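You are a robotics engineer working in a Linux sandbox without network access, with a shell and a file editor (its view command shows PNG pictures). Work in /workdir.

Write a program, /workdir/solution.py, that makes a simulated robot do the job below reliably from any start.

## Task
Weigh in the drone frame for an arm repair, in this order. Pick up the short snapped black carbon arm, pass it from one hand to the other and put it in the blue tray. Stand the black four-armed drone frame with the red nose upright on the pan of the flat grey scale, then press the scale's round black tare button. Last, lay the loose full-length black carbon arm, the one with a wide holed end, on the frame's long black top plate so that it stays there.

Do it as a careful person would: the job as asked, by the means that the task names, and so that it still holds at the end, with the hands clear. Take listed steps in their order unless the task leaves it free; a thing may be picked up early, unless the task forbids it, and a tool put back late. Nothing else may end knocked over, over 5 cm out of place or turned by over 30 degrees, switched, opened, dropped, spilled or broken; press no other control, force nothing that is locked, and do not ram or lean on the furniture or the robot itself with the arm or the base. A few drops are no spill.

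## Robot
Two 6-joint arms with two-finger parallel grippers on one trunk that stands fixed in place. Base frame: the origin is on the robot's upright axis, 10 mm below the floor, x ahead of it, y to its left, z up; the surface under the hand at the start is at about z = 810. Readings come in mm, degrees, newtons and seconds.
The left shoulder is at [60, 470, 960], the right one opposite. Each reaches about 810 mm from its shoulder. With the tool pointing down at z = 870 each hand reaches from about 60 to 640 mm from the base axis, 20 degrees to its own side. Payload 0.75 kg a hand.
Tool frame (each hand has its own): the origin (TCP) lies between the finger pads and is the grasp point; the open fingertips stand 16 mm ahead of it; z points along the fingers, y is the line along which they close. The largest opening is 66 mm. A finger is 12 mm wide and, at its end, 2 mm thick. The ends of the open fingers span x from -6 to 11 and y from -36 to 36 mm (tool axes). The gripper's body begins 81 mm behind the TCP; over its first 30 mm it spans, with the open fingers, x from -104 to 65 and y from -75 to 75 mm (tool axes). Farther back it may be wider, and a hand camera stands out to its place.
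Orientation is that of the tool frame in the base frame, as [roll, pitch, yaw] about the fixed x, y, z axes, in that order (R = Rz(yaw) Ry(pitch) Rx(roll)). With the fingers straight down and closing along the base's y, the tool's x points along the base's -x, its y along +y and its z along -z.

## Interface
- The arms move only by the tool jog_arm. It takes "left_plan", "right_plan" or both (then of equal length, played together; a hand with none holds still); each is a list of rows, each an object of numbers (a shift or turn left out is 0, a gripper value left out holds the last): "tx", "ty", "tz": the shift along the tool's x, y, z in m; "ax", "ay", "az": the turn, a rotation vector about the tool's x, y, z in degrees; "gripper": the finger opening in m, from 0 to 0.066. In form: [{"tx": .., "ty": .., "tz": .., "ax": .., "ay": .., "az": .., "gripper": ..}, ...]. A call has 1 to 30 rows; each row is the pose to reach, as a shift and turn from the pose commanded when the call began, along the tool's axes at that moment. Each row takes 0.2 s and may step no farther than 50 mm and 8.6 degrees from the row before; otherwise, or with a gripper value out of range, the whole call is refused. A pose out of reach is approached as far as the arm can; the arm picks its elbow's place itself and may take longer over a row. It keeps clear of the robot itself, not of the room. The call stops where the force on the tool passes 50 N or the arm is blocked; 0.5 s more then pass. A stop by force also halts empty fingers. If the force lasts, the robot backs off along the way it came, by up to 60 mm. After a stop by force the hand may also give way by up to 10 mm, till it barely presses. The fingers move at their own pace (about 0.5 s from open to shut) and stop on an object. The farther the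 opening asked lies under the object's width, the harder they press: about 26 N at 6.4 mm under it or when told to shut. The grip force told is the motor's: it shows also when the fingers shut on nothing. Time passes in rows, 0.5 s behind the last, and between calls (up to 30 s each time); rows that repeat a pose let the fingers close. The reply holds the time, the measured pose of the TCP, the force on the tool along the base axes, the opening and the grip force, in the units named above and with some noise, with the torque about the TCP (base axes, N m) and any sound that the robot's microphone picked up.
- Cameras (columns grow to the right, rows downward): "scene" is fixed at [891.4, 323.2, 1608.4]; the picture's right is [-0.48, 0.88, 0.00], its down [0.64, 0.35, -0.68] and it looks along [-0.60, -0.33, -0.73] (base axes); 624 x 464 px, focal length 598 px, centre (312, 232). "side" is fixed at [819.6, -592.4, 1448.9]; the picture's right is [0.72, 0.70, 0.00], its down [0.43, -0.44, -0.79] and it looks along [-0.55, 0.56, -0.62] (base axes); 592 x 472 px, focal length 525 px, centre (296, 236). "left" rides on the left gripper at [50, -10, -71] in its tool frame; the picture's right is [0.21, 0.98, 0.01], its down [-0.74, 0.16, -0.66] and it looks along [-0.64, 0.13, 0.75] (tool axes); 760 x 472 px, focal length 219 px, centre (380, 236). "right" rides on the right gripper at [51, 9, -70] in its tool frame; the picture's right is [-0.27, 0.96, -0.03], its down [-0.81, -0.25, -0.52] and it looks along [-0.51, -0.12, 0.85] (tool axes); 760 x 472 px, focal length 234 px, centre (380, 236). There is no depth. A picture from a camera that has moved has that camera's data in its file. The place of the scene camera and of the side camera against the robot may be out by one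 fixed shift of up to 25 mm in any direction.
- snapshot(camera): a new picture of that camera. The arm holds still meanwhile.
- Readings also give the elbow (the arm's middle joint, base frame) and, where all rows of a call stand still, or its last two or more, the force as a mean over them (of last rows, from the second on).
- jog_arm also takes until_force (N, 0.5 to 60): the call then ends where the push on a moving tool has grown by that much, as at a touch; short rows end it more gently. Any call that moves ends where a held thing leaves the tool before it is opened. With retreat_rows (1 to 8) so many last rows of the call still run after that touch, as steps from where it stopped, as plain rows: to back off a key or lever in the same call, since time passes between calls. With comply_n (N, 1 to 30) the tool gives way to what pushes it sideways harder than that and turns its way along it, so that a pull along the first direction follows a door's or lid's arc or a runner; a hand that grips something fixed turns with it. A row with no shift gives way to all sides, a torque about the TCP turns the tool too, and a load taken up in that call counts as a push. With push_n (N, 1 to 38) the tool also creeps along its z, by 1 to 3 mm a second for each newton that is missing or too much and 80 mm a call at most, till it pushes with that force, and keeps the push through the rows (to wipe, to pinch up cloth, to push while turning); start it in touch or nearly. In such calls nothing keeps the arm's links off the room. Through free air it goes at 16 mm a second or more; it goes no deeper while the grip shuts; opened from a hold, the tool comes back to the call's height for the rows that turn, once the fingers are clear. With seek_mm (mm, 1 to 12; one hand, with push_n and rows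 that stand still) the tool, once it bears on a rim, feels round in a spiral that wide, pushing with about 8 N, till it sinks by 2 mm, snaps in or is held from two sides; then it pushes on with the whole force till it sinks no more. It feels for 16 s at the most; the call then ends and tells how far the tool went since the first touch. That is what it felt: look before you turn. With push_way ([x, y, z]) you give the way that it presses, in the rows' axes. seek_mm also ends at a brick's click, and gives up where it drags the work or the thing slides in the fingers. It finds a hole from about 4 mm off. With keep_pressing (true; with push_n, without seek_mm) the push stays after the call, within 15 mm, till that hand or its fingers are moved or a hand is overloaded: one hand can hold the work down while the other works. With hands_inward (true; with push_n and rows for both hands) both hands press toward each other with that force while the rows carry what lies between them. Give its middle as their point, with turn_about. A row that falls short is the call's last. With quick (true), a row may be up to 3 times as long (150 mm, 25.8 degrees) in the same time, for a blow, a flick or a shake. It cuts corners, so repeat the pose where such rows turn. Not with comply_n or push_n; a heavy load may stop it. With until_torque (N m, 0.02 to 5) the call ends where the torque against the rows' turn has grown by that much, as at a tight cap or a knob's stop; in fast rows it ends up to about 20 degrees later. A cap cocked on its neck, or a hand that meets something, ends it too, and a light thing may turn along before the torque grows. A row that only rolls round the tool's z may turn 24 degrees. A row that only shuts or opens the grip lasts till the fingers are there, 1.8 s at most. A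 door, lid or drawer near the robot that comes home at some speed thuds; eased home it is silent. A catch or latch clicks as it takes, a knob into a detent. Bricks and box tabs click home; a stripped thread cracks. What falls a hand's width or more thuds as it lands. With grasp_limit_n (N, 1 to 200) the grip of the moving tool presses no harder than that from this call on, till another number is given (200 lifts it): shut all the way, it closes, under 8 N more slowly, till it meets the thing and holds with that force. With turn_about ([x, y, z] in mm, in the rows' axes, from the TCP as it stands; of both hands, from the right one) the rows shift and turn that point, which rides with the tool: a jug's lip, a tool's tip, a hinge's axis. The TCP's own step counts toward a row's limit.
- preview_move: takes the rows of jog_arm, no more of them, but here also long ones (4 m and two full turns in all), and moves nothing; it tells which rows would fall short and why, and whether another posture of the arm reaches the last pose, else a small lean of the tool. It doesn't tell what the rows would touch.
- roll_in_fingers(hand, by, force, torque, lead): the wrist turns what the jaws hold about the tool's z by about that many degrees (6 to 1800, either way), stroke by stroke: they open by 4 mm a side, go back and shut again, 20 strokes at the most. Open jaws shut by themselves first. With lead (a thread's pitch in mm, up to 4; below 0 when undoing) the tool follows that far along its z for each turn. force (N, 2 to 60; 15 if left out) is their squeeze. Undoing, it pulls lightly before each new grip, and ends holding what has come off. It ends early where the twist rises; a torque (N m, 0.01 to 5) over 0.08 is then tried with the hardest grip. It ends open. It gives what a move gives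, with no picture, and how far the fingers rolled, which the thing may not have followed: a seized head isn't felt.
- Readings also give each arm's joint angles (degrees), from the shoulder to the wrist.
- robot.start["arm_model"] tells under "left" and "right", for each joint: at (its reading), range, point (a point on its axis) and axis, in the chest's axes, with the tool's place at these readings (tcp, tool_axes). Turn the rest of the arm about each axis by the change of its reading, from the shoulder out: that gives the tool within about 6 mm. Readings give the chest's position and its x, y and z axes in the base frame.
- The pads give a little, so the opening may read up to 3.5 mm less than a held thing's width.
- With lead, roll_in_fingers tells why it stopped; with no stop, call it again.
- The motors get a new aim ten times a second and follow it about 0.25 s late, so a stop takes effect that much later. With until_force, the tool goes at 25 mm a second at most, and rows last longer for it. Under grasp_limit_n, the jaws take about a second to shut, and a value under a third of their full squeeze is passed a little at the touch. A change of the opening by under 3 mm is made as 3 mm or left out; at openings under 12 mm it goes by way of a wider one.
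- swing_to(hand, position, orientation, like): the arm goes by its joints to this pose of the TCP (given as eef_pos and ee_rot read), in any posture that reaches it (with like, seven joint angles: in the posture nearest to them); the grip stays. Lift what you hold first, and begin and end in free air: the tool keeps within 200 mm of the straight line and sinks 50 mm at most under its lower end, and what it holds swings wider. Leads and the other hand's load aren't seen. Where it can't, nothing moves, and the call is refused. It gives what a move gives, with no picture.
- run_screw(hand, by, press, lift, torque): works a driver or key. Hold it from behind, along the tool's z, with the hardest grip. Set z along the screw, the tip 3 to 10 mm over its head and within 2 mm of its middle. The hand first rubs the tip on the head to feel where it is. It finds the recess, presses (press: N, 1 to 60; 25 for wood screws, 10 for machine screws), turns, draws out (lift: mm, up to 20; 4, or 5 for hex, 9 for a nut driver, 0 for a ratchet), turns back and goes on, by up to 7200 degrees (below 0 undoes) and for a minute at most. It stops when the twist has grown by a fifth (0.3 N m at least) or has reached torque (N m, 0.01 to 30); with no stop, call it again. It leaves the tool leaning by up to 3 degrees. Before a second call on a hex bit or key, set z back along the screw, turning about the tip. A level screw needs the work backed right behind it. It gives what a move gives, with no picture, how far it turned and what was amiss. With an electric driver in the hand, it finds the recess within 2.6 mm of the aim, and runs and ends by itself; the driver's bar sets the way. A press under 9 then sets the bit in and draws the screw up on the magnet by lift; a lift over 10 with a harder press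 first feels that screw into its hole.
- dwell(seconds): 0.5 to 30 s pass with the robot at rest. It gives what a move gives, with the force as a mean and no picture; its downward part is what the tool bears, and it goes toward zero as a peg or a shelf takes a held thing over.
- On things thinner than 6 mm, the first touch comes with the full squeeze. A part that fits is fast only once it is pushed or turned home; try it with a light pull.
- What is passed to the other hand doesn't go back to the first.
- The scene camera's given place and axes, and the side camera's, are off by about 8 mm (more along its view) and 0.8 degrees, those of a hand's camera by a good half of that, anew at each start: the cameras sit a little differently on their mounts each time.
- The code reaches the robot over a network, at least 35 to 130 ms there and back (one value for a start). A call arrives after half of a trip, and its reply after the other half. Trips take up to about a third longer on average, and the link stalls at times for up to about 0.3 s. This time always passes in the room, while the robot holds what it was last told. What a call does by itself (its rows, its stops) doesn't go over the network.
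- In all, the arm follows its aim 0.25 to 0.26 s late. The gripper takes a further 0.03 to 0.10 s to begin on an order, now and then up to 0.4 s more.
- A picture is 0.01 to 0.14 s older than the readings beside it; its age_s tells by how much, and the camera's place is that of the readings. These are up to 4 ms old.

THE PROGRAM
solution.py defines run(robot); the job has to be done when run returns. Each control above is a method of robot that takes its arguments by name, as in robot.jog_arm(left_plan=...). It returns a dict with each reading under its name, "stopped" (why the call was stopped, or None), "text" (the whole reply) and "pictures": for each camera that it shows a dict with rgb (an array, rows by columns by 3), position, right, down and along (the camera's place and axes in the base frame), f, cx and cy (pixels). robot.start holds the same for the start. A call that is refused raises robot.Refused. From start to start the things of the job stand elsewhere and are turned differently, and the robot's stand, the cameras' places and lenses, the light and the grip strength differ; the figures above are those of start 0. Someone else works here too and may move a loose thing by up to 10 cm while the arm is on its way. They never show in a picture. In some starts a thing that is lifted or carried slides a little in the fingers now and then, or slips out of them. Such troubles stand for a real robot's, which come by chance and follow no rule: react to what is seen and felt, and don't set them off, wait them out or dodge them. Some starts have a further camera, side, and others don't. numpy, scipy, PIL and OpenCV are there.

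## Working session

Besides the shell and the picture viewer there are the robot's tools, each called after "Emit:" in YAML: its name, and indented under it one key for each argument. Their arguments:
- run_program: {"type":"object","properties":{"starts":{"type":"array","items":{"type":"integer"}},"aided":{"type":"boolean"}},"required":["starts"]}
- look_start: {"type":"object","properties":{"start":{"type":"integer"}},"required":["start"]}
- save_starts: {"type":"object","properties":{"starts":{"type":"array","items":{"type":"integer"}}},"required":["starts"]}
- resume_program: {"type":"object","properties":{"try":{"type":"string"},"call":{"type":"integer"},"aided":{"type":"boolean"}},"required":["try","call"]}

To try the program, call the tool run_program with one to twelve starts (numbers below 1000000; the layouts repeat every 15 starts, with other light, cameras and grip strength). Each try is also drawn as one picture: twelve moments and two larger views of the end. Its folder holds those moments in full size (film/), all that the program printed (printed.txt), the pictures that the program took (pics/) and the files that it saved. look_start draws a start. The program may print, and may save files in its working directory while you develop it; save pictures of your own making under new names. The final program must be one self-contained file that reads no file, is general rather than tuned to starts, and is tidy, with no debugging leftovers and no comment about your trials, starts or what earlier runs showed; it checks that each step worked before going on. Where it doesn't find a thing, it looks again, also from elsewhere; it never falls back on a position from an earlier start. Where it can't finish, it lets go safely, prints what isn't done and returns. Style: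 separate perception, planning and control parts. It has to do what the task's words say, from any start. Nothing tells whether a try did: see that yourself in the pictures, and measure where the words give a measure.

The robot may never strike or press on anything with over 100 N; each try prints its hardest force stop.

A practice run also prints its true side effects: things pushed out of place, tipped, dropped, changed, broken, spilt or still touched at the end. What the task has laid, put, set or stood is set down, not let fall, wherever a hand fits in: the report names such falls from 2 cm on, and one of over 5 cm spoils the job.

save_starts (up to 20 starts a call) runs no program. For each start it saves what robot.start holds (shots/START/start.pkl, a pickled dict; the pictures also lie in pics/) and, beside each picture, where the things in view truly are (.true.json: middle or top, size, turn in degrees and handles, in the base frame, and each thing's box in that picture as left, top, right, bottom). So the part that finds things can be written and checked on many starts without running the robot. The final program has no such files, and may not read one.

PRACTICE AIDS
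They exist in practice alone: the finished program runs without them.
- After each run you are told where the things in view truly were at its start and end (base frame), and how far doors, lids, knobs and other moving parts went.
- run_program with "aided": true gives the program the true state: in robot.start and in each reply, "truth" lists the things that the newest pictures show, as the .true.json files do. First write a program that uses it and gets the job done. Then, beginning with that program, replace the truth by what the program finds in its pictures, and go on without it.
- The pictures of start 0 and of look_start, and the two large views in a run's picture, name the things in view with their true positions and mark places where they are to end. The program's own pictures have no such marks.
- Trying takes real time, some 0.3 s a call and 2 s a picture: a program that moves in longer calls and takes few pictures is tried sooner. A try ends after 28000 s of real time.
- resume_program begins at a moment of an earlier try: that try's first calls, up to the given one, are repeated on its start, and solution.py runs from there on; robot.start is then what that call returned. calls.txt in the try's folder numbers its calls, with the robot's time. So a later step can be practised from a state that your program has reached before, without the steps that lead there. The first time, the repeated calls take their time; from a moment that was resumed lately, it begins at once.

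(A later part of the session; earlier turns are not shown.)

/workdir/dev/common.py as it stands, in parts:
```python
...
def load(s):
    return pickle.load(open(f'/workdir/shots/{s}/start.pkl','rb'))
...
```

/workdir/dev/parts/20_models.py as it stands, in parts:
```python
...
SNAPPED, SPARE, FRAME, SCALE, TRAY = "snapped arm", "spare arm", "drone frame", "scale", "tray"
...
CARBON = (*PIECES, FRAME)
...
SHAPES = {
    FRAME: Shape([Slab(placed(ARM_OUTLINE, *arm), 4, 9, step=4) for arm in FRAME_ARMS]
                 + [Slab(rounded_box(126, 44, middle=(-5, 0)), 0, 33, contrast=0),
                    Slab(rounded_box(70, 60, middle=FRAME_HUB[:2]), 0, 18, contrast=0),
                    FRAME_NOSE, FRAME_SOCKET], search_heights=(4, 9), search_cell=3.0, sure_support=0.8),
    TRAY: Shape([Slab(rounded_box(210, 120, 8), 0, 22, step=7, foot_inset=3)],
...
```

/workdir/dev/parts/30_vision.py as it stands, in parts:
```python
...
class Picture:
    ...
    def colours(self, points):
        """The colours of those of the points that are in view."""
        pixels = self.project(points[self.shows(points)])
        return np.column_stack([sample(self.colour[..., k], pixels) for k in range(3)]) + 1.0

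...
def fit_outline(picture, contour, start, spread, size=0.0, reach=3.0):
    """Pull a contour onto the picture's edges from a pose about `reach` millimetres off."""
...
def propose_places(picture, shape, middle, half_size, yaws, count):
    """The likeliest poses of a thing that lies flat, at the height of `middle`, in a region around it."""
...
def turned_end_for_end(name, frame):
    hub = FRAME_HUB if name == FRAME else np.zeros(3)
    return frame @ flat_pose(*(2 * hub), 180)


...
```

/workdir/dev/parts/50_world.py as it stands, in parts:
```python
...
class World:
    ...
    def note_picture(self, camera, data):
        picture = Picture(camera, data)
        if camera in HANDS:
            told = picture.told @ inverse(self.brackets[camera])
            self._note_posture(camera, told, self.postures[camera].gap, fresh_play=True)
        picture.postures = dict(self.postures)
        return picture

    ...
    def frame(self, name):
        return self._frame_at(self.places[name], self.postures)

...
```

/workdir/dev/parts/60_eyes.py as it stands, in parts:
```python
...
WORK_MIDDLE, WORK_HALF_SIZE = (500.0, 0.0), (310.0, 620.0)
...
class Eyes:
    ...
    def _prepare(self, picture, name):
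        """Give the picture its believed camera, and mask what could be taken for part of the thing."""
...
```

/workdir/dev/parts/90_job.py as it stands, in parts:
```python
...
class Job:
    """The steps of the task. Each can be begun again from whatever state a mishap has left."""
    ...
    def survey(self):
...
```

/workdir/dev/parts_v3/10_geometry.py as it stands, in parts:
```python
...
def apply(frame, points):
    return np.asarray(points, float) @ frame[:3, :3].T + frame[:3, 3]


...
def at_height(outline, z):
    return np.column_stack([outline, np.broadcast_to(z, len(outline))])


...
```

```bash
cd /workdir/dev; cat parts/70_planning.py parts/80_control.py
```

```text
# ======================================================================
# Planning
# ======================================================================

UPRIGHT = np.diag([1.0, -1.0, -1.0])
CARRY_HEIGHT = {SNAPPED: 44.0, FRAME: 45.0, SPARE: 80.0}
TRAVEL_HEIGHT, HEADROOM = 110.0, 15.0
OUT_OF_REACH = 1000.0
GIVER_LEAN, TAKER_LEAN = 30.0, 40.0


class Trouble(Exception):
    """A step did not work out as planned."""


@dataclass(order=True)
class Option:
    cost: float
    pose: np.ndarray = field(compare=False)
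    hand: str = field(compare=False, default=None)


def cheapest(options, further_cost):
    """The best option with a further cost added, which is reckoned only where it can matter."""
    best = Option(np.inf, None)
    for option in sorted(options):
        if option.cost < min(best.cost, OUT_OF_REACH):
            best = min(best, replace(option, cost=option.cost + further_cost(option)))
    return best


def feasible(option, what):
    if option.cost >= OUT_OF_REACH:
        raise Trouble(f"{what} is out of reach")
    return option


def pinch(point, turn, lean=0.0, roll=0.0):
    """The tool's pose with its fingertips down on a point. A positive lean lifts the camera's side."""
    axes = rotation([0, 0, turn]) @ rotation([roll, 0, 0]) @ UPRIGHT @ rotation([0, lean, 0])
    tips = FINGER_TIP @ axes.T
    return pose(axes, np.subtract(point, [*tips.mean(axis=0)[:2], tips[:, 2].min()]))


def end_grip(end, lean, roll=0.0, depth=0.0):
    """A grip near one end of the snapped arm, leaning away from the other, which stays free."""
    return pinch([-22.0 if end < 0 else 20.0, 0, -depth], 0 if end < 0 else 180, lean, roll)


def giving_grips():
    """Grips on the snapped arm; best at its splintered end, so that the clean one can be seen and taken."""
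    return [Option(0.5 * abs(roll) + 1 - end, end_grip(end, GIVER_LEAN, roll))
            for end in (-1, 1) for roll in (0, -7, 7, -14, 14)]


def middle_grips(name):
    return [Option(0.08 * abs(lean) + 0.5 * abs(roll) + 0.1 * abs(offset),
                   pinch(BALANCE_POINT[name] + [offset, 0, 0], turn, lean, roll))
            for turn in (0, 180) for lean in (0, -15, 15, -30) for roll in (0, -7, 7, -14, 14) for offset in (0, -15)]


def plate_grips():
    """Grips on the two long edges of the frame's top plate."""
    return [Option(0.002 * lean ** 2 + 0.3 * abs(skew) + 0.4 * abs(roll) - 0.05 * station,
                   pinch([station, 0, 17], turn + skew, lean, roll))
            for turn in (180, 0) for station in (-10, -26) for lean in (0, -20, -30, -38, -45)
            for skew, roll in ((0, 0), (6, 0), (-6, 0), (12, -7), (-12, 7), (12, 7), (-12, -7))]


def frame_arm_grips():
    """Grips on the wide ends of the frame's arms. They do for sliding it, not for lifting it."""
    return [Option(0.08 * abs(lean) + 0.3 * abs(roll), flat_pose(x, y, 0, yaw) @ pinch([37, 0, 0], 0, lean, roll))
            for x, y, yaw in FRAME_ARMS for lean in (0, -15, -30, -40) for roll in (0, -14, 14)]


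def on_one_end(name, tilt):
    """The pose of a thing that is tipped along its length and touches the ground with its lower end."""
    tipped = pose(rotation([0, tilt, 0]))
    return raised(tipped, -apply(tipped, SHAPES[name].corners)[:, 2].min())


class Planner:
    """Chooses hands, grips and goals by how easily the arms reach them and how clear the hands stay."""

    def __init__(self, world):
        self.world = world
        self.last_choice, self.failed_choices = [], []

    def avoid_last_choice(self):
        self.failed_choices += self.last_choice

    def strain(self, hand, tool):
        """A cost that grows as the arm nears the ends of its reach and of its joints' ranges, or the robot's board."""
        kinematics = self.world.kinematics[hand]
        _, shoulder, elbow, roll, pitch, twist = self.world.joints_for(hand, tool)
        as_read = shifted(tool, -self.world.estimate[hand][6:9])
        reach, (x, _, z) = kinematics.spare_reach(as_read), apply(as_read, HAND_CORNERS).T
        margins = np.array([(reach - 5) / 2, elbow - 22, 2 * (kinematics.limits[1, 1] - 1.5 - shoulder), pitch - 12,
                            kinematics.limits[4, 1] - 5 - pitch, (130 - abs(roll)) / 2,
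                            (kinematics.limits[5, 1] - 6 - abs(twist)) / 2,
                            np.maximum(x - BOARD_FRONT - 3, z - BOARD_TOP - 15).min()])
        return OUT_OF_REACH if margins.min() < 0 else float(4 * np.exp(-margins / 8).sum())

    def _intrusions(self, points, ignored, headroom):
        """For points that pass over a part of a thing by less than the headroom: how far within it and under it."""
        for name in self.world.places.keys() - ignored:
            local = apply(inverse(self.world.frame(name)), points)
            for slab in SHAPES[name].slabs:
                for point in local[local[:, 2] < slab.high + headroom]:
                    yield 3 - abs(slab.inside(point)) if name == TRAY else slab.inside(point), slab.high - point[2]

    def crowding(self, points, ignored):
        """How deeply these points come into the margins around things."""
        return sum(max(0.0, min(depths) + 6) for depths in self._intrusions(points, ignored, 6))

    def route(self, hand, end):
        """A path by the joints, on which the hand's lean changes evenly and it rises over what lies between."""
        kinematics, start, load = self.world.kinematics[hand], self.world.tool(hand), self.world.held_by(hand)
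        shift = self.world.estimate[hand][6:9]
        first, last = (kinematics.backward(shifted(tool, -shift)) for tool in (start, end))
        corners = [HAND_CORNERS, apply(inverse(self.world.grip(load)), SHAPES[load].corners) if load else FINGER_TIP]
        path, lifts = [], []
        for share in eased_shares(max(separation(start, end)[0] / 45, np.abs(last - first).max() / 8.3)):
            tool, blend = kinematics.forward(first + share * (last - first)), start + share * (end - start)
            levelling = rotation(np.degrees(np.cross(tool[:3, :3] @ unit(blend[2, :3]), [0, 0, 1])))
            path.append(pose(levelling @ tool[:3, :3], [*tool[:2, 3] + shift[:2], blend[2, 3]]))
            intrusions = self._intrusions(apply(path[-1], np.vstack(corners)), {load}, HEADROOM)
            lifts.append(max((under + HEADROOM for within, under in intrusions if within > -30), default=0.0))
        return [raised(tool, lift) for tool, lift in zip(path, ndimage.maximum_filter1d(lifts, 3))]

    def cost(self, hand, tool, name, bearer=None):
        """The cost of working on a thing at a pose and of lifting from there."""
        strain = self.strain(hand, tool)
        if strain >= OUT_OF_REACH:
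            return strain
        strain = max(strain, self.strain(hand, raised(tool, 40)), min(self.strain(hand, withdrawn(tool, 110)), 5))
        body = apply(tool, HAND_CORNERS)
        fingers = apply(tool, np.vstack(both_fingers(FINGER_END, OPEN_GAP[name])))
        failures = sum(hand == other and alike(tool, failed, 20, 12) for other, failed in self.failed_choices)
        return (strain + max(0.0, self.world.bench + 25 - body[:, 2].min()) ** 2 / 40 + 3 * failures
                + self.crowding(body, {name}) + self.crowding(fingers, {name, bearer} - {TRAY}))

    def backed_off(self, hand, tool, distance):
        """A pose to come from or go back to: along the fingers if the arm can, else more inward."""
        inward = unit(self.world.kinematics[hand].shoulder - tool[:3, 3])
        ways = [-tool[:3, 2], np.array([0, 0, 1]), unit(0.5 * inward + [0, 0, 1])]
        poses = [shifted(tool, distance * way) for way in ways]
        return poses[np.argmin([self.strain(hand, away) + 3 * rank for rank, away in enumerate(poses)])]

    def goal(self, name, hand, grip, goals):
        return cheapest(goals, lambda goal: self.cost(hand, goal.pose @ grip, name, BEARER[name]))

    def grip(self, name, hands, grips, goals=None):
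        """The best hand and pose on a thing to work with, and to set it down with at one of the goals."""
        frame = self.world.frame(name)
        options = [Option(grip.cost + self.cost(hand, frame @ grip.pose, name), grip.pose, hand)
                   for hand in hands for grip in grips]
        best = cheapest(options, lambda grip: self.goal(name, grip.hand, grip.pose, goals).cost if goals else 0)
        self.last_choice = [(best.hand, frame @ feasible(best, f"the {name}").pose)]
        return best

    def landing(self, name, goals):
        """Where to set a held thing down: level if it sits in the hand so that it can, else one end first."""
        hand, grip = self.world.holder(name), self.world.grip(name)
        tipped = [Option(goal.cost + 0.7 * abs(tilt), goal.pose @ on_one_end(name, tilt))
                  for goal in goals for tilt in range(-30, 31, 5)]
        best = feasible(self.goal(name, hand, grip, tipped), f"the {BEARER[name]}").pose
        self.last_choice = [(hand, best @ grip)]
        return best

    def taking_grip(self):
        """The other hand's grip on the free end of the snapped arm, leaning away as far as the hands need."""
        giving = self.world.grip(SNAPPED)
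        end = -np.sign(giving[0, 3])
        for lean in TAKER_LEAN + np.arange(0, 16, 3):
            taking = end_grip(end, lean, depth=5.0)
            if (end * apply(taking, HAND_CORNERS)[:, 0]).min() > (end * apply(giving, HAND_CORNERS)[:, 0]).max() + 6:
                break
        return taking

    def meeting(self):
        """Where to hold the snapped arm out: in reach of both hands, and over a light, empty ground."""
        giver = self.world.holder(SNAPPED)
        grips = {giver: self.world.grip(SNAPPED), OTHER_HAND[giver]: self.taking_grip()}
        dark = np.vstack([self.world.point(name, SHAPES[name].corners) for name in (SPARE, FRAME)]
                         + [self.world.point(SCALE, [BUTTON_TOP, DISPLAY_MIDDLE])])
        spots = []
        for x, y, yaw in itertools.product(range(360, 481, 30), range(-120, 121, 30), (70, 90, 110, 250, 270, 290)):
            frame = flat_pose(x, y, self.world.bench + CARRY_HEIGHT[SNAPPED], yaw)
            room = np.linalg.norm(apply(inverse(frame), dark)[:, :2] * [0.6, 1], axis=1).min()
            if (frame @ grips[giver])[1, 2] * self.world.kinematics[giver].shoulder[1] < 0:
                spots.append(Option(0.15 * max(0.0, 65 - room) + 0.002 * abs(x - 420), frame))
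        best = cheapest(spots, lambda spot: sum(self.strain(hand, spot.pose @ grip) for hand, grip in grips.items()))
        return feasible(best, "a place for the hands to meet").pose

    def _over(self, bearer, point, turn, local=(0, 0, 0)):
        """The pose of a thing whose point `local` lies on a point of another."""
        axes = rotation([0, 0, yaw_of(self.world.frame(bearer)) + turn])
        return pose(axes, self.world.point(bearer, point) - axes @ local)

    def tray_goals(self):
        return [Option(0.03 * abs(offset) + 3 * np.sin(np.radians(turn)) ** 2,
                       self._over(TRAY, TRAY_FLOOR + [offset, 0, 0], turn))
                for offset in (0, -30, 30) for turn in range(0, 360, 30)]

    def pan_goals(self):
        """Poses of the frame on the pan in which its arms leave the button, the display and the spare arm free."""
        needed = np.vstack([self.world.point(SCALE, [BUTTON_TOP, DISPLAY_MIDDLE]),
                            self.world.point(SPARE, SHAPES[SPARE].corners)])
        outline = np.vstack([slab.top for slab in SHAPES[FRAME].slabs])
        goals = []
        for turn in range(0, 360, 15):
            frame = self._over(SCALE, PAN_MIDDLE, turn)
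            rooms = np.linalg.norm((apply(frame, outline) - needed[:, None])[..., :2], axis=2).min(axis=1)
            change = abs(wrapped(yaw_of(frame) - yaw_of(self.world.frame(FRAME))))
            goals.append(Option(0.4 * max(0.0, 42 - rooms[0], 20 - rooms.min()) + 0.02 * change, frame))
        return goals

    def lifting_cost(self, frame):
        """The cost of lifting the drone frame from a pose."""
        return min(grip.cost + self.cost(hand, frame @ grip.pose, FRAME) for hand in HANDS for grip in plate_grips())

    def nearer_goals(self):
        """Free poses of the frame on the bench from which it can be lifted."""
        outline = np.vstack([slab.foot[::5] for slab in SHAPES[FRAME].slabs])
        goals = []
        for x, y, turn in itertools.product((-50, -95), (-45, 0, 45), (-20, 0, 20)):
            frame = shifted(self.world.frame(FRAME), [x, y, 0]) @ flat_pose(0, 0, 0, turn)
            effort = 0.02 * np.hypot(x, y) + 0.1 * abs(turn) + self.crowding(apply(frame, outline), {FRAME})
            goals.append(Option(effort + self.lifting_cost(frame), frame))
        return goals

    def plate_goals(self):
        """Poses of the spare arm across the top plate, balanced on its middle and clear of nose and socket."""
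        return [Option(0.04 * abs(skew), self._over(FRAME, TOP_PLATE_MIDDLE, side + skew, BALANCE_POINT[SPARE] / 2))
                for side in (90, -90) for skew in range(-45, 46, 15)]

    def presses(self):
        """Poses on the scale for the shut fingers to press the tare button in."""
        button = apply(inverse(self.world.frame(SCALE)), self.world.point(SCALE, BUTTON_TOP))
        return [Option(0.2 * abs(lean), pinch(button, turn, lean))
                for turn in range(0, 360, 20) for lean in (0, -15, -30)]

    def display_view(self, hand):
        """A pose between the hand's present one and the display, from which its camera can read that."""
        tool = self.world.tool(hand)
        ideal = pose(tool[:3, :3], self.world.point(SCALE, DISPLAY_MIDDLE)) @ pose(place=[-20, 0, -90])
        views = [Option(4 * share, between(ideal, tool, share)) for share in np.linspace(0, 1, 5)]
        return cheapest(views, lambda view: self.strain(hand, view.pose)).pose

    def lookouts(self, name):
        """Hands and poses to search the bench from, beginning over the place where a thing was lost."""
        spots = list(itertools.product((280, 420), (-80, 80, -320, 320)))
        if name in self.world.places:
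            lost = self.world.frame(name)[:2, 3]
            spots = sorted([lost, *spots], key=lambda spot: np.linalg.norm(lost - spot))
        for spot in spots:
            views = [Option(0, self.lookout(hand, *spot), hand) for hand in HANDS]
            best = cheapest(views, lambda view: self.strain(view.hand, view.pose))
            if best.cost < OUT_OF_REACH:
                yield best.hand, best.pose

    def lookout(self, hand, x, y):
        """A high pose from which a hand's camera overlooks the bench ahead of it."""
        shoulder = self.world.kinematics[hand].shoulder
        return pinch([x, y, self.world.bench + 190], heading(shoulder[:2] - [x, y]))

    def rest(self, hand):
        return self.lookout(hand, 300.0, 0.78 * self.world.kinematics[hand].shoulder[1])


# ======================================================================
# Control
# ======================================================================

ROW_SHIFT, ROW_TURN, ROWS_PER_CALL = 48.0, 8.3, 21
# Friction and weight leave each joint off its command by an angle that depends on whether it last moved
# forward or back, and on the lever that the tool has on it (degrees, and degrees per metre).
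LAGS = np.array([[-0.24, -0.9, -0.3, -0.3, -0.1, -0.17], [0.22, 0.1, 0.15, 0.1, 0.35, 0.2]])
LAGS_PER_LEVER = np.array([[0, 3.3, 0, 3, 3, 0], [0, 5.3, 0, 3, 3, 0]])
FRAME_LAG_PER_LEVER = 0.7
FIRMER_PUSH = 5.0


class Arm:
    """Moves one soft arm so that its tool truly gets to the poses asked for."""

    def __init__(self, robot, world, hand):
        self.robot, self.world, self.hand = robot, world, hand
        self.kinematics = world.kinematics[hand]
        self.commanded = world.postures[hand].told
        self.anchored = self.clicked = False
        self.lags = LAGS
        self.onward = np.ones(6, bool)

    def anchor(self):
        """Command the present pose outright: rows only tell changes of a command that a stop leaves unknown."""
        if self.anchored or self.world.held_by(self.hand):
            return
        told = self.world.postures[self.hand].told
        angles = Rotation.from_matrix(told[:3, :3]).as_euler("xyz", degrees=True)
        like = np.zeros(7)
        like[self.kinematics.used] = self.joints
        with contextlib.suppress(self.robot.Refused):
            self.world.note_readings(self.robot.swing_to(hand=self.hand, position=told[:3, 3].tolist(),
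                                                         orientation=angles.tolist(), like=like.tolist()))
            self.commanded, self.lags, self.anchored = told, LAGS, True

    @property
    def tool(self):
        return self.world.tool(self.hand)

    @property
    def joints(self):
        return self.world.postures[self.hand].joints

    @property
    def gap(self):
        return self.world.postures[self.hand].gap

    def _commands(self, path):
        """Poses to command for a path, led by one that takes up the joints' slack; and which joints move."""
        last = self.joints
        lag = last - self.kinematics.backward(self.commanded)
        per_lever = LAGS_PER_LEVER + FRAME_LAG_PER_LEVER * (self.world.held_by(self.hand) == FRAME)
        commands = []
        for tool in path:
            joints = self.world.joints_for(self.hand, tool)
            onward = joints > last
            moving = np.abs(joints - last) > np.where(onward == self.onward, 0.03, 0.15)
            self.onward = np.where(moving, onward, self.onward)
            lags = self.lags + per_lever * self.kinematics.levers(joints)
            needed = np.where(moving, np.where(onward, *lags), lag)
            if not commands and np.abs(needed - lag).max() > 0.6:
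                commands.append(self.kinematics.forward(last - 0.8 * needed - 0.2 * lag))
            last, lag = np.where(moving, joints, last), needed
            commands.append(self.kinematics.forward(np.clip(last - lag, *self.kinematics.limits.T)))
        return commands, np.abs(last - self.joints) > 0.03

    def _send(self, commands, gaps=None, **options):
        """Play commanded poses; returns whether the robot stopped short at a touch."""
        steps = [(self.commanded, None)]
        for command, gap in zip(commands, np.broadcast_to(gaps, len(commands))):
            last = steps[-1][0]
            count = int(max(np.divide(separation(last, command), (ROW_SHIFT, ROW_TURN)))) + 1
            steps += [(between(last, command, (k + 1) / count), gap) for k in range(count)]
        return any(self._call(steps[first:first + ROWS_PER_CALL], options)
                   for first in range(1, len(steps), ROWS_PER_CALL))

    def _call(self, steps, options):
        before = self.world.postures[self.hand].told
        try:
            reply = self.robot.jog_arm(**{f"{self.hand}_plan": [self._row(*step) for step in steps]}, **options)
        except self.robot.Refused as refusal:
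            raise Trouble(f"a move was refused: {refusal}") from None
        self.world.note_readings(reply)
        self.clicked |= "click" in reply["text"]
        told = self.world.postures[self.hand].told
        hindrance = "a pose was out of reach" if "out of reach" in reply["text"] else reply["stopped"]
        touched = bool(hindrance) and "as was asked" in hindrance
        if touched:
            self.commanded = raised(self.commanded, told[2, 3] - before[2, 3])
        else:
            self.commanded = told if hindrance else steps[-1][0]
        self.anchored &= not hindrance
        self._check_loads()
        if hindrance and not touched:
            raise Trouble(f"the {self.hand} arm was hindered: {hindrance}")
        return touched

    def _row(self, command, gap):
        change = inverse(self.commanded) @ command
        row = dict(zip(("tx", "ty", "tz", "ax", "ay", "az"), [*change[:3, 3] / 1000, *rotation_vector(change[:3, :3])]))
        if gap is not None:
            row["gripper"] = np.clip(gap, 0, WIDEST_GAP) / 1000
        return {key: float(value) for key, value in row.items()}

    def _check_loads(self):
        for hand, posture in self.world.postures.items():
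            name = self.world.held_by(hand)
            if name and posture.gap < GRIPPED_WIDTH[name][0] / 2:
                self.world.note_release(name)
                raise Trouble(f"the {name} slipped out of the {hand} hand")

    def follow(self, path, gap=None, tolerance=40.0):
        """Go along a path in free air, and learn from where the joints come to rest."""
        commands, moved = self._commands(path)
        self._send([*commands, commands[-1]], gap)
        miss = self.joints - self.world.joints_for(self.hand, path[-1])
        learnt = np.where([self.onward, ~self.onward], 0.7, 0.25) * moved * np.clip(miss, -1.5, 1.5)
        self.lags = np.clip(self.lags + learnt, LAGS - 2.5, LAGS + 2.5)
        if not alike(self.tool, path[-1], tolerance, 10):
            self.anchored = False
            raise Trouble(f"the {self.hand} hand did not get where it was sent")

    def move(self, target, gap=None, within=None):
        """Go straight to a pose and, if a tolerance is given, correct until the tool is that near."""
        for tolerance in (40, 16, 12, 10) if within else (40,):
            start = self.tool
            if within and alike(start, target, within, 1.5):
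                break
            shares = eased_shares(max(np.divide(separation(start, target), (25, ROW_TURN))))
            self.follow([between(start, target, share) for share in shares], gap, tolerance)

    def touch_down(self, height, force=4.0):
        """Lower the tool, from just over the height at which it should bear on something, until it does.

        The joints' friction can feel like a touch, so one counts only if a firmer push gets no farther.
        A load that stops where it should is spared that push.
        """
        self.move(raised(self.tool, min(height + 7 - self.tool[2, 3], -3)))
        self.clicked = False
        for push in (force, *[force + FIRMER_PUSH] * 4):
            before, stroke = self.tool[2, 3], 10 + push
            stopped = self._send([raised(self.commanded, -step) for step in np.linspace(2, stroke, 5)],
                                 until_force=push)
            sunk = before - self.tool[2, 3]
            landed = self.world.held_by(self.hand) and self.tool[2, 3] < height + 2
            if stopped and (landed or self.clicked or (push > force and sunk < 1.2)):
                return
            if not stopped and sunk < 4:
                self._send([raised(self.commanded, stroke - sunk)])
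                return
        raise Trouble(f"the {self.hand} hand felt nothing under it")

    def ease_off(self, lift):
        """Take up the joints' slack in small steps, until the tool has just begun to rise."""
        start, height = self.commanded, self.tool[2, 3]
        rising = self._commands([raised(self.tool, 10)])[0][-1]
        for share in np.linspace(0.4, 1, 7):
            if self.tool[2, 3] < height + lift:
                self._send([between(start, rising, share)])

    def set_gap(self, gap):
        """Open or shut the fingers gently."""
        gaps = [*np.linspace(self.gap, gap, int(abs(gap - self.gap) / 7) + 2)[1:], gap, gap]
        self._send([self.commanded] * len(gaps), gaps)

    def check_grip(self):
        """Keep the fingers pressing for a moment: if what they held is gone, they shut and show it."""
        if self.world.held_by(self.hand):
            self._send([self.commanded] * 3, 0.0)

    def grasp(self, name):
        self.set_gap(0.0)
        narrowest, widest = GRIPPED_WIDTH[name]
        if not narrowest < self.gap < widest:
            gap = self.gap
            self.set_gap(OPEN_GAP[name])
            raise Trouble(f"the {self.hand} hand shut to {gap:.0f} mm and so missed the {name}")
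        self.world.note_grasp(name, self.hand)

    def release(self):
        name = self.world.held_by(self.hand)
        if name:
            self.world.note_release(name)
        self.set_gap(min(self.gap + 18, WIDEST_GAP))
```

```bash
cd /workdir/dev; cat parts/90_job.py; cat debug.py faults.py plan1.py
```

```text
# ======================================================================
# The job
# ======================================================================

REPLANS = 4
MISHAPS = 16


class Job:
    """The steps of the task. Each can be begun again from whatever state a mishap has left."""

    def __init__(self, robot):
        self.robot = robot
        self.world = World(robot.start)
        self.eyes = Eyes(robot, self.world)
        self.planner = Planner(self.world)
        self.arms = {hand: Arm(robot, self.world, hand) for hand in HANDS}
        self.taker = None
        self.tared = False
        self.steps = [
            ("pass the snapped arm from hand to hand and put it in the tray", self.put_snapped_arm_in_tray,
             lambda: self.taker and self.world.rests_on(SNAPPED, TRAY_FLOOR, TRAY_HALF_FLOOR)),
            ("stand the drone frame on the scale", self.stand_frame_on_scale,
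             lambda: self.world.rests_on(FRAME, PAN_MIDDLE, (20, 20))),
            ("press the tare button", self.press_tare_button, lambda: self.tared),
            ("lay the spare arm on the frame's top plate", self.lay_spare_arm_on_frame,
             lambda: self.world.rests_on(SPARE, TOP_PLATE_MIDDLE, (30, 14))),
        ]

    # ---- getting about ----

    def travel(self, hand, target, height, gap=None):
        """Go to a pose with the tool no lower on the way than a height."""
        arm = self.arms[hand]
        if arm.tool[2, 3] < height - 10:
            arm.move(raised(arm.tool, height - arm.tool[2, 3]))
        arm.anchor()
        arm.follow(self.planner.route(hand, raised(target, max(0.0, height - target[2, 3]))), gap)
        if target[2, 3] < height:
            arm.move(target)

    def go(self, hand, target, gap=WIDEST_GAP):
        """Travel with an empty hand, with the other one out of the way."""
        self.park(OTHER_HAND[hand])
        self.travel(hand, target, self.world.bench + TRAVEL_HEIGHT, gap)

    def park(self, hand):
        rest = self.planner.rest(hand)
        if not self.world.held_by(hand) and separation(self.arms[hand].tool, rest)[0] > 70:
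            self.travel(hand, rest, self.world.bench + TRAVEL_HEIGHT)

    def carry(self, name, goal):
        """Bring a held thing over a pose, just clear of what lies between."""
        height = max(self.world.bench + CARRY_HEIGHT[name], goal[2, 3])
        target = raised(goal, height - goal[2, 3]) @ self.world.grip(name)
        self.travel(self.world.holder(name), target, target[2, 3])

    def back_off(self):
        """Draw empty hands back from whatever they are near."""
        for hand, arm in self.arms.items():
            if not self.world.held_by(hand) and arm.tool[2, 3] < self.world.bench + 80:
                arm.move(self.planner.backed_off(hand, arm.tool, 60))

    # ---- finding things ----

    def survey(self):
        pictures = {camera: self.world.note_picture(camera, data)
                    for camera, data in self.robot.start["pictures"].items()}
        fixed = [pictures[camera] for camera in self.eyes.fixed]
        for name in SHAPES:
            self.eyes.search(fixed, name)
        for picture in fixed + [pictures[hand] for hand in HANDS]:
            self.eyes.study([picture], SHAPES)

    def find(self, name):
        """Find a thing that is not where it was thought to be, from one viewpoint after another."""
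        def found_by(cameras):
            pictures = [self.eyes.take(camera) for camera in cameras]
            return name in self.eyes.study(pictures, [name, *SURFACES]) or self.eyes.search(pictures, name)

        self.world.note_loss(name)
        loaded = [hand for hand in HANDS if self.world.held_by(hand)]
        for hand in HANDS:
            self.park(hand)
        for hand in loaded:
            arm = self.arms[hand]
            arm.move(shifted(arm.tool, [0, 0.4 * (self.planner.rest(hand)[1, 3] - arm.tool[1, 3]), 0]))
        if found_by(self.eyes.fixed + loaded):
            return
        for hand, lookout in [] if loaded else self.planner.lookouts(name):
            self.go(hand, lookout)
            if found_by([hand]):
                return
        self.eyes.false_leads[name].clear()
        raise Trouble(f"the {name} is nowhere to be seen")

    def make_out(self, name, hand):
        """See a thing under a hand. The large ones may be confirmed from afar."""
        if name in self.eyes.look([hand], [name]):
            return
        if name in PIECES or name not in self.eyes.look(self.eyes.fixed, [name]):
            self.eyes.false_leads[name].append(self.world.frame(name))
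            self.world.note_loss(name)
            raise Trouble(f"the {name} is not where it was seen")

    # ---- picking up and setting down ----

    def approach(self, name, hands, grips, goals=None):
        """Bring a hand near the best pose on a thing in stages, looking at each; plan anew if it has been moved."""
        for _ in range(REPLANS):
            planned, grip = self.world.frame(name), self.planner.grip(name, hands, grips, goals and goals())
            for distance, move in ((110, partial(self.go, grip.hand)), (45, self.arms[grip.hand].move)):
                move(self.planner.backed_off(grip.hand, self.world.frame(name) @ grip.pose, distance))
                self.make_out(name, grip.hand)
                if not alike(planned, self.world.frame(name), 15, 10):
                    break
            else:
                return self.arms[grip.hand], self.world.frame(name) @ grip.pose
        raise Trouble(f"the {name} does not stay in its place")

    def pick(self, name, hands, grips, goals=None):
        arm, target = self.approach(name, hands, grips, goals)
        arm.move(raised(target, 13), OPEN_GAP[name], within=2.5)
        if name == FRAME:
            arm.move(target, within=3.0)
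        else:
            arm.touch_down(target[2, 3])
        arm.grasp(name)
        arm.move(raised(arm.tool, 32))
        self.eyes.look([arm.hand], [name])

    def set_down(self, name, goals):
        """Carry a held thing to the best of its goals, look at both again, and lower it until it rests."""
        hand, bearer = self.world.holder(name), BEARER[name]
        arm = self.arms[hand]
        self.park(OTHER_HAND[hand])
        for _ in range(REPLANS):
            planned, grip = self.world.frame(bearer), self.world.grip(name)
            goal = self.planner.landing(name, goals())
            self.carry(name, goal)
            if bearer not in self.eyes.look([*self.eyes.fixed, hand], [name, bearer]):
                self.find(bearer)
            elif alike(planned, self.world.frame(bearer), 12, 8) and alike(grip, self.world.grip(name), 12, 8):
                break
        else:
            raise Trouble(f"the {bearer} does not stay in sight")
        goal = self.world.frame(bearer) @ inverse(planned) @ goal
        target = goal @ self.world.grip(name)
        ground = apply(goal, SHAPES[name].corners)[:, 2].min()
        target = raised(target, max(0.0, ground - apply(target, FINGER_TIP)[:, 2].min()))
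        arm.move(raised(target, 13), within=4.0)
        arm.touch_down(target[2, 3])
        arm.ease_off(0.3 if name == FRAME else 2.0)
        arm.release()
        arm.move(raised(arm.tool, 30))
        arm.move(self.planner.backed_off(hand, arm.tool, 60), WIDEST_GAP)
        self.eyes.look([hand], [name, bearer])

    # ---- the steps ----

    def hand_over(self):
        giver = self.arms[self.world.holder(SNAPPED)]
        taker = self.arms[OTHER_HAND[giver.hand]]
        self.park(taker.hand)
        self.carry(SNAPPED, self.planner.meeting())
        self.eyes.look([giver.hand], [SNAPPED])

        def target(distance):
            return withdrawn(self.world.frame(SNAPPED) @ self.planner.taking_grip(), distance)

        self.go(taker.hand, target(90))
        self.eyes.look([taker.hand], [SNAPPED])
        taker.move(target(30))
        self.eyes.look([giver.hand], [SNAPPED])
        if SNAPPED not in self.eyes.look([taker.hand], [SNAPPED]):
            raise Trouble("the snapped arm cannot be made out between the hands")
        taker.move(target(0), OPEN_GAP[SNAPPED], within=2.0)
        taker.grasp(SNAPPED)
        giver.release()
        self.taker = taker.hand
        giver.move(withdrawn(giver.tool, 70))

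    def put_snapped_arm_in_tray(self):
        if not self.taker:
            if not self.world.holder(SNAPPED):
                giver = "right" if self.world.frame(SNAPPED)[1, 3] < self.world.frame(TRAY)[1, 3] else "left"
                self.pick(SNAPPED, [giver], giving_grips())
            self.hand_over()
        elif not self.world.holder(SNAPPED):
            self.pick(SNAPPED, [self.taker], middle_grips(SNAPPED), self.planner.tray_goals)
        self.set_down(SNAPPED, self.planner.tray_goals)

    def draw_frame_nearer(self):
        """Slide the frame over the bench by one of its arms."""
        arm, target = self.approach(FRAME, HANDS, frame_arm_grips(), self.planner.nearer_goals)
        grip = inverse(self.world.frame(FRAME)) @ target
        goal = feasible(self.planner.goal(FRAME, arm.hand, grip, self.planner.nearer_goals()), f"the {FRAME}")
        arm.move(raised(target, 18), within=2.5)
        arm.touch_down(target[2, 3])
        arm.ease_off(0.3)
        try:
            arm.set_gap(0.0)
            arm.move(raised(goal.pose @ grip, 3))
        finally:
            arm.release()
        self.back_off()
        self.make_out(FRAME, arm.hand)

    def stand_frame_on_scale(self):
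        self.tared = False
        if not self.world.holder(FRAME):
            if self.planner.lifting_cost(self.world.frame(FRAME)) >= OUT_OF_REACH:
                self.draw_frame_nearer()
            self.pick(FRAME, HANDS, plate_grips(), self.planner.pan_goals)
        self.set_down(FRAME, self.planner.pan_goals)

    def press_tare_button(self):
        """Press harder each time until the display has gone from the frame's weight to a lone zero."""
        for force in (8.0, 18.0, 32.0):
            arm, target = self.approach(SCALE, HANDS, self.planner.presses())
            arm.move(raised(target, 13), OPEN_GAP[SCALE], within=2.0)
            arm.touch_down(target[2, 3] - BUTTON_TRAVEL, force)
            arm.move(self.planner.backed_off(arm.hand, arm.tool, 70))
            arm.move(self.planner.display_view(arm.hand), WIDEST_GAP)
            readings = (self.eyes.display_digits(camera) for camera in [arm.hand, *self.eyes.fixed])
            digits = next(filter(None, readings), None)
            self.tared = arm.clicked if digits is None else digits == 1
            if self.tared:
                return
        raise Trouble("the scale does not show zero")

    def lay_spare_arm_on_frame(self):
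        if not self.world.holder(SPARE):
            self.pick(SPARE, HANDS, middle_grips(SPARE), self.planner.plate_goals)
        self.set_down(SPARE, self.planner.plate_goals)

    # ---- the order of work ----

    def open_steps(self):
        return [(words, do) for words, do, done in self.steps if len(self.world.places) < len(SHAPES) or not done()]

    def advance(self):
        """Do the next thing that is due; returns whether the job is complete."""
        for arm in self.arms.values():
            arm.check_grip()
        self.back_off()
        for name in SHAPES:
            if name not in self.world.places or name in self.world.unconfirmed:
                self.find(name)
        if self.open_steps():
            self.open_steps()[0][1]()
            return False
        for hand in HANDS:
            self.park(hand)
        self.eyes.look(self.eyes.fixed, SHAPES)
        return not self.open_steps()

    def let_go(self):
        """Set whatever is held down where it is, and take the hands away."""
        for hand, arm in self.arms.items():
            name = self.world.held_by(hand)
            if name:
                foot = self.world.frame(name)[:3, 3]
                height = arm.tool[2, 3] - foot[2] + self.world.bench + self.world.surface_under(name, foot)
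                for _ in range(REPLANS):
                    with contextlib.suppress(Trouble):
                        arm.touch_down(height)
                        break
                arm.release()
        self.back_off()
        for hand in HANDS:
            self.park(hand)


def run(robot):
    job = Job(robot)
    job.survey()
    for _ in range(len(job.steps) + 1 + MISHAPS):
        try:
            if job.advance():
                print("The job is done.")
                return
        except Trouble as trouble:
            print(f"Trouble: {trouble}.")
            job.planner.avoid_last_choice()
    with contextlib.suppress(Trouble):
        job.let_go()
    for words, _ in job.open_steps():
        print(f"Not done: {words}.")


# ---------------- development only ----------------
import sys as _sys, pickle as _pickle, traceback as _tb, os as _os
np.set_printoptions(precision=1, suppress=True, linewidth=220)
_L = None; _J = {}; _TRUTH = {}; _PICS = []
def _log(*a): print(*a, file=_L, flush=True)
def _truth(things):
    for t in things:
        k = {'snapped carbon arm': (SNAPPED, 0), 'spare carbon arm': (SPARE, 0), 'drone frame': (FRAME, 90), 'bench scale': (SCALE, 90), 'parts tray': (TRAY, 0)}.get(t['name'])
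        if k and 'centre' in t: _TRUTH[k[0]] = (np.r_[t['centre'][:2], t['foot_top_z']], t['yaw'] + k[1], t.get('tilt'))
_REP = []
def _bare(rep): return {**rep, 'pictures': {c: {k: v for k, v in p.items() if k != 'rgb'} for c, p in rep.get('pictures', {}).items()}}
class _Robot:
    def __init__(s, r): s.r = r; s.start = r.start; s.Refused = r.Refused; s.n = 0; _truth(r.start.get('truth', []))
    def __getattr__(s, name):
        def call(**k):
            s.n += 1
            try: rep = getattr(s.r, name)(**k)
            except s.r.Refused as e: _REP.append((name, str(e))); _log('REFUSED', name, str(e)[:200]); raise
            _truth(rep.get('truth', [])); _REP.append((name, _bare(rep)))
            if name == 'swing_to': _J['touch'+k['hand']] = 0; _log(f"    #{s.n} t{rep['clock']:.0f} anchor", np.array(rep[k['hand']+'_eef_pos']) - k['position'])
            if name == 'jog_arm':
                h = 'left' if 'left_plan' in k else 'right'
                if rep['stopped']: _J['touch'+h] = _J.get('touch'+h, 0) + 1
                snd = [l for l in rep['text'].split('\n') if 'sound' in l.lower() or 'heard' in l.lower() or 'short' in l.lower()]
                _log(f"    #{s.n} t{rep['clock']:.0f} {h[0]} n{len(k[h+'_plan'])}", {a: b for a, b in k.items() if 'plan' not in a} or '', np.array(rep[h+'_eef_pos']), 'F', np.array(rep[h+'_wrist_force']).round(), 'gap', rep['right_finger_gap'], rep['left_finger_gap'], 'TOUCHED' if 'as was asked' in (rep['stopped'] or '') else (rep['stopped'] or '')[:210], *snd)
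            return rep
        return call
def _p(T): return f'({T[0,3]:.1f},{T[1,3]:.1f},{T[2,3]-_J["w"].bench:.1f} y{yaw_of(T):.0f} t{np.degrees(np.arcsin(T[2,0])):.0f},{np.degrees(np.arcsin(T[2,1])):.0f})'
def _wrap(cls, name, before=None, after=None):
    f = getattr(cls, name)
    def g(s, *a, **k):
        if before: before(s, *a, **k)
        r = f(s, *a, **k)
        if after: after(s, r, *a, **k)
        return r
    setattr(cls, name, g)
_SUR = []
_wrap(World, '__init__', after=lambda s, r, *a: _J.update(w=s))
_wrap(Estimator, 'surprise', after=lambda s, r, e: _SUR.append(round(r)))
def _np(s, pic, cam, data): pic.raw = data['rgb']; pic.n = _J['r'].n; pic.notes = []; pic.marks = []; _PICS.append(pic)
_wrap(World, 'note_picture', after=_np)
def _ns0(s, pic, name, fit): _J['old'] = s.places.get(name); _SUR.clear()
def _ns(s, ok, pic, name, fit):
    pic.notes.append(f"{name[:2]}{'' if ok else '!'}{'*' if s.places.get(name) is not _J['old'] else ''} {fit.support:.2f}/{fit.shown:.1f}/{','.join(map(str,_SUR))}")
    pic.marks.append((ok, pic.project(apply(sized(fit.frame, s.estimate[name][0], fit.width), slab_contour(pic, SHAPES[name], fit.frame)[0]))))
_wrap(World, 'note_sighting', before=_ns0, after=_ns)
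_wrap(World, 'note_fingers', after=lambda s, ok, pic, fit: pic.notes.append(f"fi{'' if ok else '!'} {fit.support:.2f}/{_SUR[-1]}"))
def _st(s, seen, pics, wanted):
    for pic in pics:
        _log(f'    #{pic.n} PIC {pic.name}:', ' '.join(pic.notes))
        im = pic.raw.copy()
        for ok, px in pic.marks:
            for u in px.round().astype(int): cv2.circle(im, tuple(u), 1, (0, 255, 0) if ok else (255, 0, 0), -1)
        cv2.drawContours(im, cv2.findContours(pic.hidden, cv2.RETR_LIST, cv2.CHAIN_APPROX_NONE)[0], -1, (0, 120, 255), 1)
        cv2.putText(im, f'{pic.n} {pic.name}', (5, 20), 0, 0.7, (255, 0, 255), 2)
        cv2.imwrite(f'ov_{pic.n:03d}_{pic.name}.jpg', im[..., ::-1])
    if len(wanted) < 5:
        for n in wanted:
            if n in s.world.places: _log('     ', n, 'seen' if n in seen else 'NOT SEEN', _p(s.world.frame(n)), s.world.estimate[s.world.places[n].correction] if s.world.holder(n) else '', 'true', *_TRUTH.get(n, ''))
_wrap(Eyes, 'study', after=_st)
def _fo(s, r, path, *a): _log('        miss', s.tool[:3, 3] - path[-1][:3, 3], f'{separation(s.tool, path[-1])[1]:.1f}deg q', s.joints.round(), ''); _DATA.append((s.hand, _J.get('touch'+s.hand, 0), s.world.held_by(s.hand), s.onward.copy(), _J['q0'], s.joints, s.kinematics.backward(s.commanded), s.kinematics.levers(s.joints), s.tool[:3, 3] - path[-1][:3, 3]))
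_DATA = []
_wrap(Arm, 'follow', before=lambda s, *a: _J.update(q0=s.joints), after=_fo)
_ll = lettering_length
def lettering_length(p, f):
    r = _ll(p, f); _log('  LETTERING', r); return r
_wrap(Arm, 'touch_down', after=lambda s, r, t, *a, **k: _log('  TOUCH miss', round(s.tool[2, 3] - t, 1)))
_wrap(Arm, 'grasp', after=lambda s, r, n: _log('  GRASP', n, s.gap))
for _n in [n for n in vars(Job) if callable(getattr(Job, n)) and n not in ('__init__', 'park', 'go', 'open_steps', 'back_off', 'advance', 'travel', 'make_out')]:
    _wrap(Job, _n, before=lambda s, *a, _n=_n, **k: _log(_n.upper(), *[x for x in a if isinstance(x, str)]))
_wrap(Planner, 'grip', after=lambda s, o, n, *a: _log('  plan', n, o.hand, f'cost {o.cost:.1f}', _p(s.world.frame(n) @ o.pose)))
_ti = Trouble.__init__
def _tinit(s, *a): _ti(s, *a); _log('TROUBLE', *a)
Trouble.__init__ = _tinit
_run = run
def run(robot):
    global _L
    _L = open('log.txt', 'w'); _J.clear(); _J['r'] = _Robot(robot); _PICS.clear(); _TRUTH.clear()
    try: _run(_J['r'])
    except Exception: _log(_tb.format_exc()); print('CRASH', _tb.format_exc()[-400:])
    w = _J['w']; _pickle.dump(_DATA, open('data.pkl', 'wb')); _DATA.clear(); _pickle.dump((_bare(robot.start), _REP), open('replies.pkl', 'wb')); _REP.clear()
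    _log('END bench', round(w.bench, 1), 'arms', w.estimate['right'], w.estimate['left'], 'sizes', *[w.estimate[n] for n in SHAPES])
    for n in w.places: _log('  ', n, _p(w.frame(n)), *_TRUTH.get(n, ''))

_LAY = np.array([[350, -341, 417, -196], [464, -353, 351, -289], [486, -221, 445, -93], [383, -183, 340, -74], [384, -343, 351, -198], [508, -183, 303, -38], [444, -294, 365, -237], [334, -367, 456, -351], [299, -217, 374, -340], [402, -283, 274, -223], [334, -119, 487, -180], [448, -289, 300, -146], [358, -243, 438, -80], [341, 28, 458, 93], [417, -336, 388, -148]])

# faults: ('move', name, dx, dy, dyaw, step) wrong belief at the begin of a step; ('slip', nth carry, share); ('push',)
_F = []
def _sv(s, r):
    k = np.abs(_LAY - np.r_[s.world.frame(SNAPPED)[:2, 3], s.world.frame(SPARE)[:2, 3]]).sum(1).argmin()
    _F[:] = _PLAN.get(k, []); _J['carry'] = 0; _log('FAULTS', k, _F); print('FAULTS', _F)
    if ('noside',) in _F: s.eyes.fixed.remove('side')
_wrap(Job, 'survey', after=_sv)
def _mv(step):
    def f(s, *a):
        for x in list(_F):
            if x[0] == 'move' and x[5] == step and (step != 'set_down' or BEARER[a[0]] == x[1]) and (step != 'approach' or a[0] == x[1]):
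                _F.remove(x); _log('FAULT', x); w = s.world
                w.places[x[1]] = w._flat_place(x[1], shifted(w.frame(x[1]), [x[2], x[3], 0]) @ flat_pose(0, 0, 0, x[4]))
                w.estimate.spread[w.estimate.columns[w.places[x[1]].correction]] = [1.5, 1.5, .5, .4, .4, 1]
    return f
for _n in ('approach', 'set_down'): _wrap(Job, _n, before=_mv(_n))
_tr = Job.travel
def _travel(s, hand, target, height, gap=None):
    if s.world.held_by(hand):
        _J['carry'] += 1
        for x in list(_F):
            if x[0] == 'slip' and x[1] == (s.world.held_by(hand), bool(s.taker)):
                _F.remove(x); _log('FAULT', x); arm = s.arms[hand]; path = s.planner.route(hand, target)
                arm.follow(path[:max(1, int(x[2] * len(path)))])
                s.robot.jog_arm(**{hand + '_plan': [{'gripper': min(.066, arm.gap / 1000 + .014)}] * 3 + [{'gripper': 0.0}]})
    _tr(s, hand, target, height, gap)
Job.travel = _travel
def _push(s):
    if ('push',) in _F:
        _F.remove(('push',)); s.planner.nearer_goals = lambda: [Option(0, shifted(s.world.frame(FRAME), [60, 0, 0]))]
        try: s.draw_frame_nearer()
        finally: del s.planner.nearer_goals
_wrap(Job, 'stand_frame_on_scale', before=_push)
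_PLAN = {0: [('move', SNAPPED, 60, -70, 40, 'approach'), ('move', TRAY, -40, 60, 20, 'set_down'), ('move', SPARE, -50, -80, -30, 'approach')],
         4: [('noside',), ('move', SNAPPED, -30, 10, 0, 'approach'), ('move', FRAME, -30, 80, 20, 'approach'), ('move', SCALE, 0, 90, -10, 'set_down'), ('move', SPARE, 30, 25, 0, 'approach')],
         7: [('slip', (SNAPPED, True), .5), ('move', SCALE, 40, -60, 15, 'approach'), ('slip', (SPARE, True), .2)]}
```

```bash
cd /workdir/dev; cat > d2.py <<'E'
import pickle,glob,cv2,numpy as np,sys
exec(''.join(open(f).read() for f in sorted(glob.glob('/workdir/dev/parts/*.py'))))
np.set_printoptions(precision=3,suppress=True,linewidth=200)
d='/workdir/runs/021_start3019'; start,_=pickle.load(open(d+'/replies.pkl','rb'))
for c,p in start['pictures'].items(): p['rgb']=cv2.imread(f'{d}/pics/000_{c}.png')[...,::-1].copy()
class r: pass
r.start=start
j=Job(r); j.survey(); e,w=j.eyes,j.world
def rat(picture,name,frame):
    slabs = SHAPES[name].slabs[:4 if name == FRAME else 1]
    rim = np.vstack([slab.top for slab in slabs])
    outward = at_height(np.vstack([slab.normals for slab in slabs]), 0.0)
    depths = (4,) if name in CARBON else (15, 35, 55)
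    inside = picture.colours(apply(frame, np.vstack([rim - depth * outward for depth in depths])))
    around = picture.colours(apply(frame, rim + (depths[0] + 8) * outward))
    if min(len(inside), len(around)) < 8: return len(inside),len(around)
    ratios = inside / np.percentile(around, 70, axis=0)
    return np.median(inside,0),np.percentile(around, 70, axis=0),np.median(ratios, axis=0), np.mean(ratios[:, 2] > 1.25 * ratios[:, 0] + 0.03)
for c in ('scene','side'):
    p=w.note_picture(c,start['pictures'][c]); e._prepare(p,SNAPPED)
    sh=SHAPES[SNAPPED]
    st=propose_places(p,sh,[*WORK_MIDDLE,w.bench],WORK_HALF_SIZE,np.arange(0,180,6),30)
    for k,s in enumerate(st):
        if np.linalg.norm(s[:2,3]-[384,-343])<50:
            for t in (s,turned_end_for_end(SNAPPED,s)):
                f=fit_outline(p,partial(slab_contour,p,sh),t,[15,15,15,3,3,8,2],0,reach=7)
                if f: print(c,k,f.frame[:3,3].round(),round(f.support,2),round(f.shown,2),rat(p,SNAPPED,f.frame))
    for n in w.places:
        e._prepare(p,n); print('   ',n,rat(p,n,w.frame(n)))
E
python3 d2.py
```

```text
scene 1 [ 385. -344.  797.] 0.84 1.0 (array([31.834, 36.997, 56.399], dtype=float32), array([247.267, 245.542, 255.224], dtype=float32), array([0.129, 0.151, 0.221], dtype=float32), np.float64(0.7375))
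scene 1 [ 383. -341.  800.] 0.97 1.0 (array([35.233, 39.617, 57.815], dtype=float32), array([247.093, 245.281, 255.437], dtype=float32), array([0.143, 0.162, 0.226], dtype=float32), np.float64(0.825))
scene 24 [ 410. -335.  799.] 0.58 1.0 (array([38.997, 43.753, 62.36 ], dtype=float32), array([246.502, 244.802, 255.637], dtype=float32), array([0.158, 0.179, 0.244], dtype=float32), np.float64(0.5375))
scene 24 [ 405. -333.  802.] 0.56 1.0 (array([31.938, 36.999, 56.141], dtype=float32), array([246.44 , 244.763, 255.514], dtype=float32), array([0.13 , 0.151, 0.22 ], dtype=float32), np.float64(0.65))
    drone frame (array([42.529, 42.624, 57.142], dtype=float32), array([236.175, 234.425, 255.073], dtype=float32), array([0.18 , 0.182, 0.224], dtype=float32), np.float64(0.17647058823529413))
    tray (array([ 91.213, 113.97 , 150.99 ], dtype=float32), array([237.106, 234.655, 255.474], dtype=float32), array([0.385, 0.486, 0.591], dtype=float32), np.float64(1.0))
    scale (array([125.671, 129.389, 142.543], dtype=float32), array([241.149, 237.923, 254.904], dtype=float32), array([0.521, 0.544, 0.559], dtype=float32), np.float64(0.0))
    spare arm (array([38.914, 42.023, 57.763], dtype=float32), array([243.867, 240.822, 255.549], dtype=float32), array([0.16 , 0.174, 0.226], dtype=float32), np.float64(0.35555555555555557))
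    drone frame (array([55.088, 46.52 , 56.778], dtype=float32), array([223.9  , 212.467, 228.697], dtype=float32), array([0.246, 0.219, 0.248], dtype=float32), np.float64(0.011029411764705883))
    tray (array([ 77.711,  98.633, 130.951], dtype=float32), array([233.834, 221.081, 234.49 ], dtype=float32), array([0.332, 0.446, 0.558], dtype=float32), np.float64(1.0))
    scale (array([125.07 , 122.257, 128.867], dtype=float32), array([233.828, 221.371, 234.305], dtype=float32), array([0.535, 0.552, 0.55 ], dtype=float32), np.float64(0.0))
    spare arm (array([51.27 , 49.053, 59.906], dtype=float32), array([233.154, 220.498, 232.904], dtype=float32), array([0.22 , 0.222, 0.257], dtype=float32), np.float64(0.0))
```

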